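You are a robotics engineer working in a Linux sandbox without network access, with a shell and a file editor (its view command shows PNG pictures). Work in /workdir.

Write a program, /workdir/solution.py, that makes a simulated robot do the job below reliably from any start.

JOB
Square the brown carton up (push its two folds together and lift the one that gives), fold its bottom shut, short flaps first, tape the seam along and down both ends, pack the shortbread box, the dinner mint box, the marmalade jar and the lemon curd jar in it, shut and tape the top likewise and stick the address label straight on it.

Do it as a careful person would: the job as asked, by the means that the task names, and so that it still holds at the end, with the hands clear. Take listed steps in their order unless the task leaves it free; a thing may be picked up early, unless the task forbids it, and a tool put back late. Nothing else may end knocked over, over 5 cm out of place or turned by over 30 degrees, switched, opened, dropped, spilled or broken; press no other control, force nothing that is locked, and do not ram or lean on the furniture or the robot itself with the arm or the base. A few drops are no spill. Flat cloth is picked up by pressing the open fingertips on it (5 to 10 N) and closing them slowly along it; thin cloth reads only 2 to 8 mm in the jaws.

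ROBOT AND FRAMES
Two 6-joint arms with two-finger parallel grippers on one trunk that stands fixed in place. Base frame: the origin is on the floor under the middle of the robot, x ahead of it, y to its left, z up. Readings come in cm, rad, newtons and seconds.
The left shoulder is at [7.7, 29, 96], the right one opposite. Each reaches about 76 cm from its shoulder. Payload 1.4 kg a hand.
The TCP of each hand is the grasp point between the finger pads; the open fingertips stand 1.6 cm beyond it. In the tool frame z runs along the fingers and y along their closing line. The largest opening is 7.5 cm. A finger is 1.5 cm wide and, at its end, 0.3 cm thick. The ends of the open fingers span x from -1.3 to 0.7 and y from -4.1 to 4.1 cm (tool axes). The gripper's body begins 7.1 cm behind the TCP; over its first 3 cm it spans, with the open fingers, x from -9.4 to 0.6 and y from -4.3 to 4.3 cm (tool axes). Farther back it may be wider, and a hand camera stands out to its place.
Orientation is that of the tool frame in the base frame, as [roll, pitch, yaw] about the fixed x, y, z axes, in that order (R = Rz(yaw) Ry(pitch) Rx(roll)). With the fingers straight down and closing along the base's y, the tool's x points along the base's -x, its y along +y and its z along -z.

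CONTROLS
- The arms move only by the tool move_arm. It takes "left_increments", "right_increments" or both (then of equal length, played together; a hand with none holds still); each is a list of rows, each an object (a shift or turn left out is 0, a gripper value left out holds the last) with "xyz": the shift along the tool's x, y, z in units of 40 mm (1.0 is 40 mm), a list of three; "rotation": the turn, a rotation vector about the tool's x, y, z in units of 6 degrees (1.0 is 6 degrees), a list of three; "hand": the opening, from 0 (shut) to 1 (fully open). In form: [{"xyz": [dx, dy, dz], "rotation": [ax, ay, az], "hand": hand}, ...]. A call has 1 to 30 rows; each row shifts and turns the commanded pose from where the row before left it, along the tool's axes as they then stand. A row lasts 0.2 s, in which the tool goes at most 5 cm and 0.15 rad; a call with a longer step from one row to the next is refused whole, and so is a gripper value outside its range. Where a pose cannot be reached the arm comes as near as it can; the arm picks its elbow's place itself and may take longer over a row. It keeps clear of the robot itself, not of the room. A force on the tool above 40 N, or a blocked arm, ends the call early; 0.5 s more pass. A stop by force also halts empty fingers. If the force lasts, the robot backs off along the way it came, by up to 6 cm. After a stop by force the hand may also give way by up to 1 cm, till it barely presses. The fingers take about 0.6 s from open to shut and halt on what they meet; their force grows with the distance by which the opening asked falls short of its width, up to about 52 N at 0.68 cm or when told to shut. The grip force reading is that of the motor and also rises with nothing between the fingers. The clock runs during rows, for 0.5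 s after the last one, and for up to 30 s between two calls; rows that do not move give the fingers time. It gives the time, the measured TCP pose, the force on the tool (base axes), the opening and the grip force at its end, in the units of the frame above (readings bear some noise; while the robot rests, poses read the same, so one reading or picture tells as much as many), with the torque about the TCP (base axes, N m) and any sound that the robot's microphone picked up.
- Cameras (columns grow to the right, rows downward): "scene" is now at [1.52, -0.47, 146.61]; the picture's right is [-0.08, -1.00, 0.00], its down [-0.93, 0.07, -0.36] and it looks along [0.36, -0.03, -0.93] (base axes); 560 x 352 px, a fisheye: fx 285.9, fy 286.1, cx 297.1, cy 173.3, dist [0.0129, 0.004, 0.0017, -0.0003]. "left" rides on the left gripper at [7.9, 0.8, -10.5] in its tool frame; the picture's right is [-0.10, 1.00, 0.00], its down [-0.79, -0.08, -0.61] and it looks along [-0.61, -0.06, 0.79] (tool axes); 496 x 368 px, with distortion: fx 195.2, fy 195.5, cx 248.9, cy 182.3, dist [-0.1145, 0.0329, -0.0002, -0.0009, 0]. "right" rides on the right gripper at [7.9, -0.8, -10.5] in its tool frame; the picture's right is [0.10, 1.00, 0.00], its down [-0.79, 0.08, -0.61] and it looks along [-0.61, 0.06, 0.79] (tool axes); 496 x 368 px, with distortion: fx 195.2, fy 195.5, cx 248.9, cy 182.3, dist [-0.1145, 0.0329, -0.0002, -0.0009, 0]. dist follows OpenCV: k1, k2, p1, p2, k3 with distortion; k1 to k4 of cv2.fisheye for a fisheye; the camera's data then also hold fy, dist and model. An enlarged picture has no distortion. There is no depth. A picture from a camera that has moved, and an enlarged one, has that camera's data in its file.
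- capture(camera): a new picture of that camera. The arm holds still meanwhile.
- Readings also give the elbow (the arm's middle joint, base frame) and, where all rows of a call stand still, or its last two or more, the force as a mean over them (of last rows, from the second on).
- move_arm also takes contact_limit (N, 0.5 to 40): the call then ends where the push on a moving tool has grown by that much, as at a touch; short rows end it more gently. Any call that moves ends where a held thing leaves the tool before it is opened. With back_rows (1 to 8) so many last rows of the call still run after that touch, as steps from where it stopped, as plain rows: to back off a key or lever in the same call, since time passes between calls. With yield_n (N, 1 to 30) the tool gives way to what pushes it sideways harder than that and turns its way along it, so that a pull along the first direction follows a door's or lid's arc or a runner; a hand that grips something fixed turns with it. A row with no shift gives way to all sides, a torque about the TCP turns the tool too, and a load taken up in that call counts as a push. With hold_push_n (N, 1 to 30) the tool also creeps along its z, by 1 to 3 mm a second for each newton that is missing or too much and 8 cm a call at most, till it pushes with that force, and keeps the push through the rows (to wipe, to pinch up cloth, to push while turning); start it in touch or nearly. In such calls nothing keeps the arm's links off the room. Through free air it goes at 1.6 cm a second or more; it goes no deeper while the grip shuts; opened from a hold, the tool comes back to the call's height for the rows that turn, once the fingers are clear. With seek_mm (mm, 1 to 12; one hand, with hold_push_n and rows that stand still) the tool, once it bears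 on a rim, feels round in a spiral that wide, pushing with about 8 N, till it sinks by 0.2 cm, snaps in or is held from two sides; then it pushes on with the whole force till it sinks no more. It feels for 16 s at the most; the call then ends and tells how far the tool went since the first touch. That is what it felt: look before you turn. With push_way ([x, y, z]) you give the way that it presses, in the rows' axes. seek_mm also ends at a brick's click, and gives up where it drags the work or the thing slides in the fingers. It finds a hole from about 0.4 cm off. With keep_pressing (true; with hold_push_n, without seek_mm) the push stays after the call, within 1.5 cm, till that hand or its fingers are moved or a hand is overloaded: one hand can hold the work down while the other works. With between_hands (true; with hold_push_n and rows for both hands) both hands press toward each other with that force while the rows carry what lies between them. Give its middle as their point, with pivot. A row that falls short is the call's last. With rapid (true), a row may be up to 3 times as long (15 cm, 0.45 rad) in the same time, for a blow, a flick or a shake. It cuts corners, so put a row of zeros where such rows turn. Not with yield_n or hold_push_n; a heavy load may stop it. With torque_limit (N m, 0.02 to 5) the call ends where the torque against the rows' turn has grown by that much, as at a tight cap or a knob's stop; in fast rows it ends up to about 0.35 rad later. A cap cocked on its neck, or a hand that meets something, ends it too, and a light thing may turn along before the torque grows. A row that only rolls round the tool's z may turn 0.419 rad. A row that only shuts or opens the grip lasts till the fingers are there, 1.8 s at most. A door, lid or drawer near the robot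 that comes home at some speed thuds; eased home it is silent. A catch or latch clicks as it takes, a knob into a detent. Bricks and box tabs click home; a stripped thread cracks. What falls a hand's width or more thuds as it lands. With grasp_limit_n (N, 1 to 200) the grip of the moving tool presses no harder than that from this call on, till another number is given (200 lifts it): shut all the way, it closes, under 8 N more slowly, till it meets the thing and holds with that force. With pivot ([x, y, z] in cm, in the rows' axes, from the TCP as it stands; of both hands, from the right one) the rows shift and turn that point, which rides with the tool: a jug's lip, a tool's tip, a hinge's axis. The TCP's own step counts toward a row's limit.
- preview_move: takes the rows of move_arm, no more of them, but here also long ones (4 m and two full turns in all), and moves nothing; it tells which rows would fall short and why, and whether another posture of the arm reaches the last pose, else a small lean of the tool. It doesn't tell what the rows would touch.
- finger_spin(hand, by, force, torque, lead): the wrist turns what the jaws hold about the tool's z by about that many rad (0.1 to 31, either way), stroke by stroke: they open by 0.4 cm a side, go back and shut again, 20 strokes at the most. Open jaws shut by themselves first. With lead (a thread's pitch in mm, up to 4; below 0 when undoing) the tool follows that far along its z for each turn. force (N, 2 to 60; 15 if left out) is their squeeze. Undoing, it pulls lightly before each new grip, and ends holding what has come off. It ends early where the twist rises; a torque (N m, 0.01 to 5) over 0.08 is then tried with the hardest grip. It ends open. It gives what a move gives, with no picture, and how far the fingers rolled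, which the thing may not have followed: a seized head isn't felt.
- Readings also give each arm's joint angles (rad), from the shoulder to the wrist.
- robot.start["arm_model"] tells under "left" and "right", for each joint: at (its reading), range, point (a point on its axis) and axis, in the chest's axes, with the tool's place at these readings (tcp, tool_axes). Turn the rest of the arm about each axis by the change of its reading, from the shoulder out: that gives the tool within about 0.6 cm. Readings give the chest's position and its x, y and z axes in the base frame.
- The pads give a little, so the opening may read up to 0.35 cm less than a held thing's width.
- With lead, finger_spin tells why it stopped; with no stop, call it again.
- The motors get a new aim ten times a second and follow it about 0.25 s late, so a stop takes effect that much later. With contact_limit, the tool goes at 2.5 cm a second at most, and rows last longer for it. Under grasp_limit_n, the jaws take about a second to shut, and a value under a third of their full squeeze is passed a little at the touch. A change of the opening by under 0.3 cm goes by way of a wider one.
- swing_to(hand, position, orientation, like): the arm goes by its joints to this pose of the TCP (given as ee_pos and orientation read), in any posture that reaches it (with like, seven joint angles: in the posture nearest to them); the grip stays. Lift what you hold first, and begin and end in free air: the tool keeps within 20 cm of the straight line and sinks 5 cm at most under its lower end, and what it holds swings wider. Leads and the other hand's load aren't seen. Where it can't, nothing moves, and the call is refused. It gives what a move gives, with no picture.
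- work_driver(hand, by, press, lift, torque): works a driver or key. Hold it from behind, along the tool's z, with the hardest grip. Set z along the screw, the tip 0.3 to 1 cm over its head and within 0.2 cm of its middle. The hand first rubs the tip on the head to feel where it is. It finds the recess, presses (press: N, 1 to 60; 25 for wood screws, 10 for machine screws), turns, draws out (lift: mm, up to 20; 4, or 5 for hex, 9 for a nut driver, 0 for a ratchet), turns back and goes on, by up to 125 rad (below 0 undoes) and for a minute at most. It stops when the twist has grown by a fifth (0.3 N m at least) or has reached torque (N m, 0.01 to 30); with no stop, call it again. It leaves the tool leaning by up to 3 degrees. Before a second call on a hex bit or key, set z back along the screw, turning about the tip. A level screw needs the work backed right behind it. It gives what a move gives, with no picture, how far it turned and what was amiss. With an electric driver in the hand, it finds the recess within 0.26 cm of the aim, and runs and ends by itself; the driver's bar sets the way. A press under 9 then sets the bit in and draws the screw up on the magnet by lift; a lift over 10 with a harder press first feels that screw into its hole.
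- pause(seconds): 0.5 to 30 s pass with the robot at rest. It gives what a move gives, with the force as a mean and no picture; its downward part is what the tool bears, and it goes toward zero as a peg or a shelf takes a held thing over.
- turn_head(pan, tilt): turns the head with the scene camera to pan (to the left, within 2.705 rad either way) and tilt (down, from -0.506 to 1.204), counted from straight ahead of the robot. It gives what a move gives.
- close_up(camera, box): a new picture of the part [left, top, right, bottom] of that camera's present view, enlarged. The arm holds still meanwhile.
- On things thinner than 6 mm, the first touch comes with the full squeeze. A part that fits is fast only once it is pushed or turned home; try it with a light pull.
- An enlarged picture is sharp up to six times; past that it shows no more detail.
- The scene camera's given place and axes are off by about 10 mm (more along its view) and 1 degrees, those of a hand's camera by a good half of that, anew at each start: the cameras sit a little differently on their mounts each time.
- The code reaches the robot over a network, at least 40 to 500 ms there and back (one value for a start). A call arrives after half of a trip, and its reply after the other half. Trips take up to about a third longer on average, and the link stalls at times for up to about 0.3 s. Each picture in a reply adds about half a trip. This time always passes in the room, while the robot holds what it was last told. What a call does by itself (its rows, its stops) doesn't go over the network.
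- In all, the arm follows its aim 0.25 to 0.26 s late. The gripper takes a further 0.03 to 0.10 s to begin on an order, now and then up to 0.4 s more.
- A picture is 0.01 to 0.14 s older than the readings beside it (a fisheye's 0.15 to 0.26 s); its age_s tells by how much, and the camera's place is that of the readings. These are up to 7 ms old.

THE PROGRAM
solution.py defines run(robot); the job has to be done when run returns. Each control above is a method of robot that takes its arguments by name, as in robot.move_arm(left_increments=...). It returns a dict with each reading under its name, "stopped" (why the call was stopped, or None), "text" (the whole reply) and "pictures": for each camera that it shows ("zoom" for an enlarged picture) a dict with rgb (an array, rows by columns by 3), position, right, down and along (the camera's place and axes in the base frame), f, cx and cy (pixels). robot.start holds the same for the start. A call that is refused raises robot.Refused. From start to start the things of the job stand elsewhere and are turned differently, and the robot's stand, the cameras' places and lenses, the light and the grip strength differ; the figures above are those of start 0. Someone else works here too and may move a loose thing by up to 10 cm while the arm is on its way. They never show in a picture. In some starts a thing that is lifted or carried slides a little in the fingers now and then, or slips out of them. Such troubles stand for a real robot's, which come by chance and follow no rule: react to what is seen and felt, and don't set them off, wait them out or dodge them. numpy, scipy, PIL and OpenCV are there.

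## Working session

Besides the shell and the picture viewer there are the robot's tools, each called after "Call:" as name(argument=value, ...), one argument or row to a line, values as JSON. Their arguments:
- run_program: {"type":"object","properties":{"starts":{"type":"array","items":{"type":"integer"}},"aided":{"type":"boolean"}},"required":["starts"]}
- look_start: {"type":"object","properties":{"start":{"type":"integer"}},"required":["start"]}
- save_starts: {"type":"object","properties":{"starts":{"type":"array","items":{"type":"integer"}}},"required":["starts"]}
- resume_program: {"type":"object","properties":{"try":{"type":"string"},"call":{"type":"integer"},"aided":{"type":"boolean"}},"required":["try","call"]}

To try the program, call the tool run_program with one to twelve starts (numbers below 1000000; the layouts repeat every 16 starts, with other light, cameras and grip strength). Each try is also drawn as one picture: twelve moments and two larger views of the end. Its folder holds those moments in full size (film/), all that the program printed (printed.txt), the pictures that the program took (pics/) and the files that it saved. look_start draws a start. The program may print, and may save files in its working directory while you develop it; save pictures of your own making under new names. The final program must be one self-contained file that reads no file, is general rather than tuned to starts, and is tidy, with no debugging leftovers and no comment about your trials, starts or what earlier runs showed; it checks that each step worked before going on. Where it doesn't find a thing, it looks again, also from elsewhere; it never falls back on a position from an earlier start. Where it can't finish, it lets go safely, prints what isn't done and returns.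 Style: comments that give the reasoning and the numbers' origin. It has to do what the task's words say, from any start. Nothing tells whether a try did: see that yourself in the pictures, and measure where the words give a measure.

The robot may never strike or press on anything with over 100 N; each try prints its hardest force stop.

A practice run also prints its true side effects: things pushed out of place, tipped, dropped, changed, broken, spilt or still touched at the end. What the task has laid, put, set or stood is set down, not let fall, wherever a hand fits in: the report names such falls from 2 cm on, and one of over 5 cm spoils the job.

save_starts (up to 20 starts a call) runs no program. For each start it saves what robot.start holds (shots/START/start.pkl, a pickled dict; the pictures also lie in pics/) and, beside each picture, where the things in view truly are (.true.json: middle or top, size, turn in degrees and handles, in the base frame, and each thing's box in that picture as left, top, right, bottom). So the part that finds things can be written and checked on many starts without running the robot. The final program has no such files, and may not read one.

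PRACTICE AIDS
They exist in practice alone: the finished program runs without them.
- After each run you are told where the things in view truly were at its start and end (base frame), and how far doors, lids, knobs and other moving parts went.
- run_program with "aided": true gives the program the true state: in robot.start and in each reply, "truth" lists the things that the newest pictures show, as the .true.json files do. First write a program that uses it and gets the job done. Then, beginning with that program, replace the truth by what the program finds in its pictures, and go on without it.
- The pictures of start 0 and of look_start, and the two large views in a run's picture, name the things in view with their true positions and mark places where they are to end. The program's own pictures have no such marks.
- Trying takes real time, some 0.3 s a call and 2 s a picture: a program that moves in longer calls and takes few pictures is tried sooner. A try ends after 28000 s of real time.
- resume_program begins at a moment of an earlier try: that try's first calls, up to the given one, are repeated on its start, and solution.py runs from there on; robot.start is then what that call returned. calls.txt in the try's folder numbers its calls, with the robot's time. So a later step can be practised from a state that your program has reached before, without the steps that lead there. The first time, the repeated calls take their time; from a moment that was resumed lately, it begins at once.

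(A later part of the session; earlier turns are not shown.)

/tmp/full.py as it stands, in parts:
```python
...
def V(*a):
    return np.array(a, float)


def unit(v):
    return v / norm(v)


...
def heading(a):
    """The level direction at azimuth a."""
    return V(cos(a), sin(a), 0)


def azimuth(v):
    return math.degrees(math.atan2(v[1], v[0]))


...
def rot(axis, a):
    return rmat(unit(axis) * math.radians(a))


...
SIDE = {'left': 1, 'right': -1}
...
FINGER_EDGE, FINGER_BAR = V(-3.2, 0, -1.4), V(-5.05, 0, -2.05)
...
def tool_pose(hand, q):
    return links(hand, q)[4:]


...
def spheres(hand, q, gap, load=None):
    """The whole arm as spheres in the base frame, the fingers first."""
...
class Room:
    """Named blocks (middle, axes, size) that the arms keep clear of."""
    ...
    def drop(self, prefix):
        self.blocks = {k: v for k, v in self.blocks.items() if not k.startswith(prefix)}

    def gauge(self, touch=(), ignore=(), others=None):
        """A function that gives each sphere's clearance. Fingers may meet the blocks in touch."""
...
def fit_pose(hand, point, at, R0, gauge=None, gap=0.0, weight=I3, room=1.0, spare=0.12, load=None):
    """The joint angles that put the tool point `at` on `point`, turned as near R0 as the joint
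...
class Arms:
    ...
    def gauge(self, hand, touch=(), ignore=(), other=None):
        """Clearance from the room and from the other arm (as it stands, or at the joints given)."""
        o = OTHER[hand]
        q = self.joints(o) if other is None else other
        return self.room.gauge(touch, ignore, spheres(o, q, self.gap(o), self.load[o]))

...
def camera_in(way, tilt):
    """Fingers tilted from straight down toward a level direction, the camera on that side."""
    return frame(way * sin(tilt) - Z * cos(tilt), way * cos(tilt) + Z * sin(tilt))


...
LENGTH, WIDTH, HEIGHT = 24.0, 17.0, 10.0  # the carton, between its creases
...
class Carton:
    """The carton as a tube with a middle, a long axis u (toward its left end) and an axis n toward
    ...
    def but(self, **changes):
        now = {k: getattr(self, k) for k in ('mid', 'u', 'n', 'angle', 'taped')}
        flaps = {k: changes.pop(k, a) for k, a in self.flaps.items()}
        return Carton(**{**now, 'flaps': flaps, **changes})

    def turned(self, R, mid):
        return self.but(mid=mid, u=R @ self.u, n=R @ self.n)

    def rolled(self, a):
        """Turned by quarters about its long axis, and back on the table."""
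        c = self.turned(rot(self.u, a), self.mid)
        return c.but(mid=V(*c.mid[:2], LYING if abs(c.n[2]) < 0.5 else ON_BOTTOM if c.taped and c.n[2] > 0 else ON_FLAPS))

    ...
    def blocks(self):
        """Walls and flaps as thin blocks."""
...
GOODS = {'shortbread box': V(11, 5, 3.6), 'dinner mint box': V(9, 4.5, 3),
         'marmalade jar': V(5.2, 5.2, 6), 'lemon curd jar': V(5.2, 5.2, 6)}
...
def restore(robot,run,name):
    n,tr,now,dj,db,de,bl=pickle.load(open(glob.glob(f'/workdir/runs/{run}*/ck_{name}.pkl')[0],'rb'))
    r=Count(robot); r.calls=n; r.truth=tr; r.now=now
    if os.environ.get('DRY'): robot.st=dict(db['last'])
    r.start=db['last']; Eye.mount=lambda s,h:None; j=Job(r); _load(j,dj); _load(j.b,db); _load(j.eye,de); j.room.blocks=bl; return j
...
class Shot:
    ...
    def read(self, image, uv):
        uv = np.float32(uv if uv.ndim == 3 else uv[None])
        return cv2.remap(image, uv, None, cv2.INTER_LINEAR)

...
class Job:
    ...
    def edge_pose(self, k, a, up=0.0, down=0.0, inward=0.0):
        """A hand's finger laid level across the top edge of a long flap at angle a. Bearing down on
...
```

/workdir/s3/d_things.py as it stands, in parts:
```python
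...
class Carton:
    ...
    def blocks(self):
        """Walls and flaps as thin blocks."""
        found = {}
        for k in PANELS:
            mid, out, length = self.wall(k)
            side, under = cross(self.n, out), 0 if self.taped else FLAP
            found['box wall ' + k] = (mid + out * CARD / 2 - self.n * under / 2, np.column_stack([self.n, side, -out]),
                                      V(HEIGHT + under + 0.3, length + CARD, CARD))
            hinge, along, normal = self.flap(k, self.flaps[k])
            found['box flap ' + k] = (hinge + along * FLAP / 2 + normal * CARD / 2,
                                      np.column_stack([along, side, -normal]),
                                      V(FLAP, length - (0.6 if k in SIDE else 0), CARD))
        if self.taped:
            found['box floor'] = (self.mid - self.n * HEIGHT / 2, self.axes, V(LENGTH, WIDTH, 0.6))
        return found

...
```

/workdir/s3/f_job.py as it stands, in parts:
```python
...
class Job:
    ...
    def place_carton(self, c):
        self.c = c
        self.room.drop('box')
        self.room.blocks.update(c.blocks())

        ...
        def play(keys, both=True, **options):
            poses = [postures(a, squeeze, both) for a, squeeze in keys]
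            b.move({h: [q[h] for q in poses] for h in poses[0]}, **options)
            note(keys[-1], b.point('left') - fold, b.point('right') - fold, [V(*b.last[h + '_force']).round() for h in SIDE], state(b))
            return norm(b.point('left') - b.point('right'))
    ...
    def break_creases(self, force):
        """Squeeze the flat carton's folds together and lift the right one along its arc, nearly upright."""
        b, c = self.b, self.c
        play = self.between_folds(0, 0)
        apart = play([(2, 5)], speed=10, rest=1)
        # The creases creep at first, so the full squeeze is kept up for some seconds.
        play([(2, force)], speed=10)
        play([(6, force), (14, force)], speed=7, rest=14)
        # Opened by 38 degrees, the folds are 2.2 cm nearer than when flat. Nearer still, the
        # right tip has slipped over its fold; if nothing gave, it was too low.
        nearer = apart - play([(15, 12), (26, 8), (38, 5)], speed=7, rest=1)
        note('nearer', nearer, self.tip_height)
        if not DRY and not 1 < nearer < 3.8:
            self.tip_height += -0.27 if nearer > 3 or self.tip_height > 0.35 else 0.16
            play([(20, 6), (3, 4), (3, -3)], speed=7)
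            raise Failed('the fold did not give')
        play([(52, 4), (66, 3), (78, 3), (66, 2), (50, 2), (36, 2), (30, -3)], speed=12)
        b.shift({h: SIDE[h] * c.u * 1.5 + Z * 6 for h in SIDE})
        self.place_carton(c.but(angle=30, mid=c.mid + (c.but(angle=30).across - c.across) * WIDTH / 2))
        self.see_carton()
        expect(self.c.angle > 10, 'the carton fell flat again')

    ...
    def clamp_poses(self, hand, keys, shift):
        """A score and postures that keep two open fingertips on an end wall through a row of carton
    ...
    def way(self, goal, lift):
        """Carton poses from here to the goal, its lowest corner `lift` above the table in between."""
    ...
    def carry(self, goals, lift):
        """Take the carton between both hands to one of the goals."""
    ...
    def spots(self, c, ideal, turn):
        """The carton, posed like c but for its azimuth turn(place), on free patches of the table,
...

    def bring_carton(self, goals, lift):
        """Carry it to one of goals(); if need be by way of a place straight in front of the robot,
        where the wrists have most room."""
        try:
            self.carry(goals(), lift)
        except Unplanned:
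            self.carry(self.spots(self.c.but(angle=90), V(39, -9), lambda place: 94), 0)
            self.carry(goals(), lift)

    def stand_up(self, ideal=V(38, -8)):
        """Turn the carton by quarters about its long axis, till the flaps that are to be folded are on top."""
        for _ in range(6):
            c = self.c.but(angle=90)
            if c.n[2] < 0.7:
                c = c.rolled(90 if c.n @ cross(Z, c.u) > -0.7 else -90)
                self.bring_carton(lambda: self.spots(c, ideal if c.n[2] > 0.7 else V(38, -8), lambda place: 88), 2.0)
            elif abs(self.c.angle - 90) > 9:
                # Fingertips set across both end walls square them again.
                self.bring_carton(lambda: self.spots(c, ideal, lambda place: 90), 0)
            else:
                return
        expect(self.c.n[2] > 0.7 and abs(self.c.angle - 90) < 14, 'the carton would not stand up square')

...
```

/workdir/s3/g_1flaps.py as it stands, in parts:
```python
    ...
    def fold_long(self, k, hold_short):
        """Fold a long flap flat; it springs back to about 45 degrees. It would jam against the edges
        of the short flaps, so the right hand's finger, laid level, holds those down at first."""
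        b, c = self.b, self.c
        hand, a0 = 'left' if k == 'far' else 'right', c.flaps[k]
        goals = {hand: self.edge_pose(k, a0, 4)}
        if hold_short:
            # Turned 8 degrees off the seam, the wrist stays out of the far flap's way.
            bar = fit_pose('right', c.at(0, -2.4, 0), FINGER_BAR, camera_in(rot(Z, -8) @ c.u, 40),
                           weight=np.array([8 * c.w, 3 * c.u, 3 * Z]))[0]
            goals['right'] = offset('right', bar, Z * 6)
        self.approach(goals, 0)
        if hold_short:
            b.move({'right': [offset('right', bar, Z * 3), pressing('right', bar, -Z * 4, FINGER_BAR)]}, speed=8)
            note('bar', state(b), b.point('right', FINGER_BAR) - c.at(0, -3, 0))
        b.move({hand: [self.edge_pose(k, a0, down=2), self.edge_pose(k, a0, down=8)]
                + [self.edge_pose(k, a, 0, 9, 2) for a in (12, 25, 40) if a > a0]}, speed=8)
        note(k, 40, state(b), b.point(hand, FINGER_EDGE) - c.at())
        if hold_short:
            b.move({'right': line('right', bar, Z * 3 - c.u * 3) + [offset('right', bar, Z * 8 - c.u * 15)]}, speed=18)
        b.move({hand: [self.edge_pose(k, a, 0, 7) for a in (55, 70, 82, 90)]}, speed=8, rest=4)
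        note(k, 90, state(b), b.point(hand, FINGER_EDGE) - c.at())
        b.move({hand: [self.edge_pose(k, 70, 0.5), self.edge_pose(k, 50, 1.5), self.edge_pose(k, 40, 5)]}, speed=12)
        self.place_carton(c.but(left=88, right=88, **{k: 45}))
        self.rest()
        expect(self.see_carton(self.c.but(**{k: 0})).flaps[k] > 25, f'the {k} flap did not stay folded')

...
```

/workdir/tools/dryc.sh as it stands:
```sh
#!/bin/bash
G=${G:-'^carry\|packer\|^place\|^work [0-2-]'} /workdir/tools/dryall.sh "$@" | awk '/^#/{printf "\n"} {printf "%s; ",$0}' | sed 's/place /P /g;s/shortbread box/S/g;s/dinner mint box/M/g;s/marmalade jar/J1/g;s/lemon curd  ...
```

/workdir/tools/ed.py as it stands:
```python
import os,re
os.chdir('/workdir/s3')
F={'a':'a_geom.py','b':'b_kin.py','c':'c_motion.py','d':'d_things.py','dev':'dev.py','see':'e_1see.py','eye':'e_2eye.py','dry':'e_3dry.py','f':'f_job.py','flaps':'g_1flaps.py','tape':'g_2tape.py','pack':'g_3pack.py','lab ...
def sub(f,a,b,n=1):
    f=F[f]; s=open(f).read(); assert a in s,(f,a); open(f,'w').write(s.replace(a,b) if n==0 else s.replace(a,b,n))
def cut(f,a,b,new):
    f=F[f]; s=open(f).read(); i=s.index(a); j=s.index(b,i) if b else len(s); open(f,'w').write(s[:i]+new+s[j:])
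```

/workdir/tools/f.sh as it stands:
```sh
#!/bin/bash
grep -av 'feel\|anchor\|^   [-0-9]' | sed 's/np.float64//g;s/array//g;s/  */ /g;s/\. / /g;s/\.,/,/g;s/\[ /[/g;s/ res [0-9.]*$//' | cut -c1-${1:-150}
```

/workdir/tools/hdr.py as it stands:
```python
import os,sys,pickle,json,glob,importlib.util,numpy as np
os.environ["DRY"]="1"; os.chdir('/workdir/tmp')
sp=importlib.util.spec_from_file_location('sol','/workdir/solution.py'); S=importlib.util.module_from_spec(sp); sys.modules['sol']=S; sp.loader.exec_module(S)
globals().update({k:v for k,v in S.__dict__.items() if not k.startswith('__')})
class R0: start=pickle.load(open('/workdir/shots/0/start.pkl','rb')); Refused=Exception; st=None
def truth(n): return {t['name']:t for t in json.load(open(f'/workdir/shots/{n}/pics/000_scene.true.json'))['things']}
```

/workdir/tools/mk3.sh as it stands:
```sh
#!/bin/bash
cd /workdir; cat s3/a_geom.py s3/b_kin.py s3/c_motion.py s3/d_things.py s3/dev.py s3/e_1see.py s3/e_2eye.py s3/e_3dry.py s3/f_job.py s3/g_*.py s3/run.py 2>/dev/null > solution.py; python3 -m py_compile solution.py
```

```bash
cd /workdir; cat > /tmp/t.py <<'EOF'
exec(open('/workdir/tools/hdr.py').read())
j=restore(R0(),'067_start11',5)
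for n in list(GOODS)+['gun','label']: j.room.drop(n)
c=j.c; j.place_carton(Carton(c.mid, c.u, -c.n, taped=True))
c=j.c.but(angle=90).rolled(90)
for at,to in ((V(38,-9.7),V(37,-6)),(V(43,-9),V(42,-7))):
 for az in (76,82,88,94,100):
  k=c.turned(rot(Z,az-azimuth(c.u)),V(*at,c.mid[2])); j.place_carton(k)
  g=k.rolled(90); o=[]
  for gz in (76,82,88,94,100):
    goal=g.turned(rot(Z,gz-az),V(*to,g.mid[2])); keys=j.way(goal,2.0)
    o.append('%3d/%3d'%tuple(max(-9,100*j.clamp_poses(h,keys,-Z*.8)[0]) for h in SIDE))
  print(at,az,*o)
EOF
python3 /tmp/t.py | sed 's/np.float64//g;s/array//g'; grep -ah 'carry.* 79.3\]' runs/06[1357]_start*/log.txt | tools/f.sh
```

```text
[38.  -9.7] 76   6/ 10   9/ 10  10/  8  10/  0  10/  0
[38.  -9.7] 82   6/ 10   9/ 10  10/  8  10/  5  10/  0
[38.  -9.7] 88   1/  6   9/  6  10/  6  10/  6  10/  3
[38.  -9.7] 94   1/  6   9/  6  10/  6  10/  3  10/  3
[38.  -9.7] 100  -1/  3   6/  3  10/  3  10/  3  10/  3
[43. -9.] 76   7/ 10   7/  8  10/  6  10/  0  10/ -2
[43. -9.] 82   6/ 10   7/  8  10/  6  10/  6  10/  0
[43. -9.] 88   0/ 10   7/  8  10/  6  10/  6  10/  5
[43. -9.] 94   0/  6   7/  6  10/  6  10/  6  10/  3
[43. -9.] 100  -4/  6   6/  6  10/  3  10/  3  10/  3
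carry [48 -8 79.3] 88 0.07 [7.5, 0]
carry [38 -20 79.3] 88 0.08 [7.5, 0]
carry [40 -6 79.3] 88 0.09 [7.5, 0]
carry [36 -16 79.3] 88 0.09 [7.5, 0]
carry [34 -6 79.3] 88 0.09 [0, 7.5]
carry [36 -16 79.3] 88 0.08 [7.5, 0]
carry [36 -22 79.3] 88 0.09 [7.5, 0]
carry [36 -6 79.3] 88 0.06 [0, 7.5]
carry [30 -14 79.3] 88 0.09 [7.5, 0]
carry [42 -10 79.3] 88 0.09 [7.5, 0]
```

```bash
cd /workdir; cat > /tmp/t.py <<'EOF'
exec(open('/workdir/tools/hdr.py').read())
for mid,az in (((47,-14.6),128),((43,-5.5),136),((41,-19),124),((36,-15),125),((43,-21.5),120)):
    c=Carton(V(*mid,79),heading(az),Z,taped=True)
    for turn in (-8,-18):
        bar,sh=fit_pose('right', c.at(0, -2.4, 0), FINGER_BAR, camera_in(rot(Z, turn) @ c.u, 40), weight=np.array([8 * c.w, 3 * c.u, 3 * Z]))
        o=[]
        for k,a in (('far',15),('far',28),('far',40),('near',0)):
            r=Room(); r.blocks={'f':c.but(**{k:a}).blocks()['box flap '+k]}; d=r.gauge()(spheres('right',bar,0)); o.append((round(d.min(),1),d.argmin()))
        print(mid,turn,round(azimuth(tool_pose('right',bar)[1][:,2])-az),o)
    class J(Job):
        def __init__(s): s.c=c
    for a in (0,25,40):
        q=J().edge_pose('far',a); p,R=tool_pose('left',q); e=R@unit(V(-3.7,0,-3))
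        print('    left',a,q.round(2),'edge slope',round(math.degrees(math.asin(e[2]))),'roll',round(math.degrees(math.asin(R[2,1]))),'edge az',round(azimuth(e)-az))
        break
EOF
python3 /tmp/t.py | sed 's/np.float64//g;s/array//g'; ls runs/067_start9/pics | grep zoom.png | tr '\n' ' ' | tail -c 300
```

```text
(47, -14.6) -8 -8 [(1.2, 60), (0.6, 60), (0.9, 60), (0.8, 32)]
(47, -14.6) -18 -18 [(3.0, 60), (2.2, 60), (1.5, 47), (-0.1, 32)]
    left 0 [0.5 1.  0.8 1.1 0.9 1.9] edge slope -1 roll 0 edge az -49
(43, -5.5) -8 -8 [(1.3, 60), (0.8, 60), (1.3, 47), (0.8, 32)]
(43, -5.5) -18 -18 [(3.1, 60), (2.5, 60), (1.5, 47), (-0.1, 32)]
    left 0 [0.3 0.5 1.6 0.8 0.9 1.9] edge slope -1 roll 0 edge az -49
(41, -19) -8 -8 [(1.2, 60), (0.5, 60), (0.8, 60), (0.8, 32)]
(41, -19) -18 -18 [(2.9, 60), (2.1, 60), (1.5, 47), (-0.1, 32)]
    left 0 [0.6 0.9 0.9 1.1 0.9 1.9] edge slope -1 roll 0 edge az -52
(36, -15) -8 -8 [(1.3, 60), (0.8, 60), (1.3, 47), (0.8, 32)]
(36, -15) -18 -18 [(3.1, 60), (2.4, 60), (1.5, 47), (-0.1, 32)]
    left 0 [0.6 0.6 1.4 0.8 0.9 1.9] edge slope -1 roll 0 edge az -52
(43, -21.5) -8 -8 [(1.2, 60), (0.5, 60), (0.8, 60), (0.8, 32)]
(43, -21.5) -18 -18 [(2.9, 60), (2.1, 60), (1.5, 47), (-0.1, 32)]
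    left 0 [0.6 1.  0.8 1.  1.  1.9] edge slope -1 roll -9 edge az -48
 488_zoom.png 491_zoom.png 493_zoom.png 495_zoom.png 500_zoom.png 503_zoom.png 511_zoom.png 520_zoom.png 526_zoom.png 527_zoom.png 528_zoom.png 530_zoom.png 535_zoom.png 540_zoom.png 541_zoom.png 542_zoom.png 544_zoom.png 548_zoom.png 558_zoom.png 559_zoom.png 561_zoom.png 574_zoom.png 575_zoom.png 
```

```bash
cd /workdir; for s in 9 10 11 4; do stat -c '%y %n' runs/067_start$s/{ck_0.pkl,ck_7.pkl,ck_14.pkl,film.png} | cut -c12-19,36-; done; cat > /tmp/e.py <<'EOF'
exec(open('/workdir/tools/ed.py').read())
sub('f',"""        play([(52, 4), (66, 3), (78, 3), (66, 2), (50, 2), (36, 2), (30, -3)], speed=12)
""","""        play([(52, 4), (66, 3), (83, 3)], speed=12, rest=8)
        play([(66, 2), (50, 2), (38, 1.5), (33, -3)], speed=12)
""")
sub('f',"self.place_carton(c.but(angle=30, mid=c.mid + (c.but(angle=30).across - c.across) * WIDTH / 2))","self.place_carton(c.but(angle=25, mid=c.mid + (c.but(angle=25).across - c.across) * WIDTH / 2))")
cut('f',"    def bring_carton(self, goals, lift):","    def stand_up(",'''    def bring_carton(self, goals, lift):
        """Carry it to one of goals(); if need be by way of a place straight in front of the robot.
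        From an azimuth of 83 the wrists have most room to roll it, from 94 to turn it."""
        for turn in (83, 94) if lift else (94,):
            with suppress(Unplanned):
                return self.carry(goals(), lift)
            self.carry(self.spots(self.c.but(angle=90), V(39, -9), lambda place: turn), 0)
        self.carry(goals(), lift)

''')
sub('f',"V(38, -8), lambda place: 88), 2.0)","V(38, -8),\n                                                     lambda place: np.clip(azimuth(self.c.u), 83, 87)), 2.0)")
sub('flaps',"# Turned 8 degrees off the seam","# Turned 18 degrees off the seam")
sub('flaps',"c.at(0, -2.4, 0), FINGER_BAR, camera_in(rot(Z, -8) @ c.u, 40)","c.at(0, -2.1, 0), FINGER_BAR, camera_in(rot(Z, -18) @ c.u, 40)")
EOF
python3 /tmp/e.py; tools/mk3.sh; W=70 G='packer\|FAILED\|CRASH\|AGAIN\|DONE\|79.3\]' tools/dryc.sh 12 13 14 15 11 9
```

```text
08:20:34 runs/067_start9/ck_0.pkl
08:33:14 runs/067_start9/ck_7.pkl
08:45:17 runs/067_start9/ck_14.pkl
00:00:00 runs/067_start9/film.png
08:20:33 runs/067_start10/ck_0.pkl
08:31:50 runs/067_start10/ck_7.pkl
08:43:40 runs/067_start10/ck_14.pkl
00:00:00 runs/067_start10/film.png
08:20:34 runs/067_start11/ck_0.pkl
08:34:48 runs/067_start11/ck_7.pkl
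08:44:04 runs/067_start11/ck_14.pkl
00:00:00 runs/067_start11/film.png
08:20:34 runs/067_start4/ck_0.pkl
08:33:56 runs/067_start4/ck_7.pkl
08:43:25 runs/067_start4/ck_14.pkl
00:00:00 runs/067_start4/film.png

#12 dry ok 795 s 308 calls; c [48 -12] 87 0.06 pT;  see#136 1.00 [48 -12] 87 n1 a90 [0, 0, 0, 0] | err [-2.1 14.4 4.; packer right -0.52 0.38;  see#136 1.00 [48 -12] 87 n1 a90 [0, 0, 0, 0] | err [-2.1 14.4 4.;  see#158 1.00 [48 -12] 87 n1 a90 [0, 0, 0, 0] | err [-2.1 14.4 4.;  see#178 1.00 [48 -12] 87 n1 a90 [0, 0, 0, 0] | err [-2.1 14.4 4.;  see#198 1.00 [48 -12] 87 n1 a90 [0, 0, 0, 0] | err [-2.1 14.4 4.;  see#218 1.00 [48 -12] 87 n1 a90 [0, 0, 0, 0] | err [-2.1 14.4 4.;  see#222 1.00 [48 -12] 87 n1 a90 [72, 72, 0, 0] | err [-2.1 14.4 ; c [44 -22] 121 0.18 Tp;  see#226 1.00 [44 -22] 121 n1 a90 [72, 72, 0, 0] | err [-6.1 4.4 ;  see#235 1.00 [44 -22] 121 n1 a90 [88, 88, 45, 0] | err [-6.1 4.4;  see#240 1.00 [44 -22] 121 n1 a90 [88, 88, 45, 45] | err [-6.1 4.;  see#247 1.00 [44 -22] 121 n1 a90 [90, 90, 90, 90] | err [-6.1 4.;  see#278 1.00 [44 -22] 121 n1 a90 [90, 90, 90, 90] | err [-6.1 4.;  see#287 1.00 [44 -22] 121 n1 a90 [90, 90, 90, 90] | err [-6.1 4.; c [44 -18] 125 0.18 Tp;  see#291 1.00 [44 -18] 125 n1 a90 [90, 90, 90, 90] | err [0.3 6.2;  see#308 1.00 [44 -18] 125 n1 a90 [90, 90, 90, 90] | err [0.3 6.2; DONE; 
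#13 dry ok 783 s 316 calls; c [36 -16] 87 0.09 Tp;  see#147 1.00 [36 -16] 87 n1 a90 [0, 0, 0, 0] | err [0.6 -6.5 4.5; packer right -0.26 0.83;  see#147 1.00 [36 -16] 87 n1 a90 [0, 0, 0, 0] | err [0.6 -6.5 4.5;  see#168 1.00 [36 -16] 87 n1 a90 [0, 0, 0, 0] | err [0.6 -6.5 4.5;  see#188 1.00 [36 -16] 87 n1 a90 [0, 0, 0, 0] | err [0.6 -6.5 4.5;  see#208 1.00 [36 -16] 87 n1 a90 [0, 0, 0, 0] | err [0.6 -6.5 4.5;  see#228 1.00 [36 -16] 87 n1 a90 [0, 0, 0, 0] | err [0.6 -6.5 4.5;  see#231 1.00 [36 -16] 87 n1 a90 [72, 72, 0, 0] | err [0.6 -6.5 4; c [40 -16] 125 0.18 Tp;  see#235 1.00 [40 -16] 125 n1 a90 [72, 72, 0, 0] | err [-5.9 -4.3;  see#243 1.00 [40 -16] 125 n1 a90 [88, 88, 45, 0] | err [-5.9 -4.;  see#248 1.00 [40 -16] 125 n1 a90 [88, 88, 45, 45] | err [-5.9 -4;  see#255 1.00 [40 -16] 125 n1 a90 [90, 90, 90, 90] | err [-5.9 -4;  see#286 1.00 [40 -16] 125 n1 a90 [90, 90, 90, 90] | err [-5.9 -4;  see#295 1.00 [40 -16] 125 n1 a90 [90, 90, 90, 90] | err [-5.9 -4; c [40 -12] 129 0.18 Tp;  see#299 1.00 [40 -12] 129 n1 a90 [90, 90, 90, 90] | err [-5.9 -0;  see#316 1.00 [40 -12] 129 n1 a90 [90, 90, 90, 90] | err [-5.9 -0; DONE; 
#14 dry ok 783 s 316 calls; c [42 -12] 87 0.09 Tp;  see#156 1.00 [42 -12] 87 n1 a90 [0, 0, 0, 0] | err [3.5 -2.4 4.5; packer right -0.27 0.71;  see#156 1.00 [42 -12] 87 n1 a90 [0, 0, 0, 0] | err [3.5 -2.4 4.5;  see#177 1.00 [42 -12] 87 n1 a90 [0, 0, 0, 0] | err [3.5 -2.4 4.5;  see#197 1.00 [42 -12] 87 n1 a90 [0, 0, 0, 0] | err [3.5 -2.4 4.5;  see#217 1.00 [42 -12] 87 n1 a90 [0, 0, 0, 0] | err [3.5 -2.4 4.5;  see#228 1.00 [42 -12] 87 n1 a90 [0, 0, 0, 0] | err [3.5 -2.4 4.5;  see#231 1.00 [42 -12] 87 n1 a90 [72, 72, 0, 0] | err [3.5 -2.4 4; c [44 -18] 125 0.18 Tp;  see#235 1.00 [44 -18] 125 n1 a90 [72, 72, 0, 0] | err [-1.3 -8.5;  see#243 1.00 [44 -18] 125 n1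 a90 [88, 88, 45, 0] | err [-1.3 -8.;  see#248 1.00 [44 -18] 125 n1 a90 [88, 88, 45, 45] | err [-1.3 -8;  see#255 1.00 [44 -18] 125 n1 a90 [90, 90, 90, 90] | err [-1.3 -8;  see#286 1.00 [44 -18] 125 n1 a90 [90, 90, 90, 90] | err [-1.3 -8;  see#295 1.00 [44 -18] 125 n1 a90 [90, 90, 90, 90] | err [-1.3 -8; c [44 -8] 135 0.18 Tp;  see#299 1.00 [44 -8] 135 n1 a90 [90, 90, 90, 90] | err [-1.3 1.5;  see#316 1.00 [44 -8] 135 n1 a90 [90, 90, 90, 90] | err [-1.3 1.5; DONE; 
#15 dry ok 712 s 275 calls; c [38 -12] 87 0.09 Tp;  see#126 1.00 [38 -12] 87 n1 a90 [0, 0, 0, 0] | err [3.2 9.1 4.2]; packer right -0.12 0.83;  see#126 1.00 [38 -12] 87 n1 a90 [0, 0, 0, 0] | err [3.2 9.1 4.2];  see#138 1.00 [38 -12] 87 n1 a90 [0, 0, 0, 0] | err [3.2 9.1 4.2];  see#159 1.00 [38 -12] 87 n1 a90 [0, 0, 0, 0] | err [3.2 9.1 4.2];  see#180 1.00 [38 -12] 87 n1 a90 [0, 0, 0, 0] | err [3.2 9.1 4.2];  see#190 1.00 [38 -12] 87 n1 a90 [0, 0, 0, 0] | err [3.2 9.1 4.2];  see#194 1.00 [38 -12] 87 n1 a90 [72, 72, 0, 0] | err [3.2 9.1 4.; c [40 -18] 123 0.18 Tp;  see#198 1.00 [40 -18] 123 n1 a90 [72, 72, 0, 0] | err [-8.8 5.1 ;  see#207 1.00 [40 -18] 123 n1 a90 [88, 88, 45, 0] | err [-8.8 5.1;  see#212 1.00 [40 -18] 123 n1 a90 [88, 88, 45, 45] | err [-8.8 5.;  see#219 1.00 [40 -18] 123 n1 a90 [90, 90, 90, 90] | err [-8.8 5.;  see#250 1.00 [40 -18] 123 n1 a90 [90, 90, 90, 90] | err [-8.8 5.;  see#259 1.00 [40 -18] 123 n1 a90 [90, 90, 90, 90] | err [-8.8 5.;  see#275 1.00 [40 -18] 123 n1 a90 [90, 90, 90, 90] | err [-8.8 5.; DONE; 
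#11 dry ok 680 s 262 calls; c [34 -6] 87 0.07 pT;  see#136 1.00 [34 -6] 87 n1 a90 [0, 0, 0, 0] | err [7.2 7.7 4.5] ; packer left 0.33 0.85;  see#136 1.00 [34 -6] 87 n1 a90 [0, 0, 0, 0] | err [7.2 7.7 4.5] ;  see#147 1.00 [34 -6] 87 n1 a90 [0, 0, 0, 0] | err [7.2 7.7 4.5] ;  see#157 1.00 [34 -6] 87 n1 a90 [0, 0, 0, 0] | err [7.2 7.7 4.5] ;  see#167 1.00 [34 -6] 87 n1 a90 [0, 0, 0, 0] | err [7.2 7.7 4.5] ;  see#177 1.00 [34 -6] 87 n1 a90 [0, 0, 0, 0] | err [7.2 7.7 4.5] ;  see#181 1.00 [34 -6] 87 n1 a90 [72, 72, 0, 0] | err [7.2 7.7 4.5; c [38 -18] 122 0.18 Tp;  see#185 1.00 [38 -18] 122 n1 a90 [72, 72, 0, 0] | err [1 -1.4 4.;  see#194 1.00 [38 -18] 122 n1 a90 [88, 88, 45, 0] | err [1 -1.4 4;  see#199 1.00 [38 -18] 122 n1 a90 [88, 88, 45, 45] | err [1 -1.4 ;  see#206 1.00 [38 -18] 122 n1 a90 [90, 90, 90, 90] | err [1 -1.4 ;  see#237 1.00 [38 -18] 122 n1 a90 [90, 90, 90, 90] | err [1 -1.4 ;  see#246 1.00 [38 -18] 122 n1 a90 [90, 90, 90, 90] | err [1 -1.4 ;  see#262 1.00 [38 -18] 122 n1 a90 [90, 90, 90, 90] | err [1 -1.4 ; DONE; 
#9 dry ok 690 s 276 calls; c [40 2] 87 0.09 pT;  see#136 1.00 [40 2] 87 n1 a90 [0, 0, 0, 0] | err [-1.2 10.5 4.5]; packer left 0.45 0.26;  see#136 1.00 [40 2] 87 n1 a90 [0, 0, 0, 0] | err [-1.2 10.5 4.5];  see#157 1.00 [40 2] 87 n1 a90 [0, 0, 0, 0] | err [-1.2 10.5 4.5];  see#167 1.00 [40 2] 87 n1 a90 [0, 0, 0, 0] | err [-1.2 10.5 4.5];  see#177 1.00 [40 2] 87 n1 a90 [0, 0, 0, 0] | err [-1.2 10.5 4.5];  see#187 1.00 [40 2] 87 n1 a90 [0, 0, 0, 0] | err [-1.2 10.5 4.5];  see#190 1.00 [40 2] 87 n1 a90 [72, 72, 0, 0] | err [-1.2 10.5 4.; c [44 -16] 127 0.18 Tp;  see#194 1.00 [44 -16] 127 n1 a90 [72, 72, 0, 0] | err [2.8 -7.5 ;  see#202 1.00 [44 -16] 127 n1 a90 [88, 88, 45, 0] | err [2.8 -7.5;  see#207 1.00 [44 -16] 127 n1 a90 [88, 88, 45, 45] | err [2.8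 -7.;  see#214 1.00 [44 -16] 127 n1 a90 [90, 90, 90, 90] | err [2.8 -7.;  see#245 1.00 [44 -16] 127 n1 a90 [90, 90, 90, 90] | err [2.8 -7.;  see#254 1.00 [44 -16] 127 n1 a90 [90, 90, 90, 90] | err [2.8 -7.; c [46 -2] 142 0.12 Tp;  see#258 1.00 [46 -2] 142 n1 a90 [90, 90, 90, 90] | err [-5.9 6.9;  see#276 1.00 [46 -2] 142 n1 a90 [90, 90, 90, 90] | err [-5.9 6.9; DONE; 
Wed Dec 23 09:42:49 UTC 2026
```

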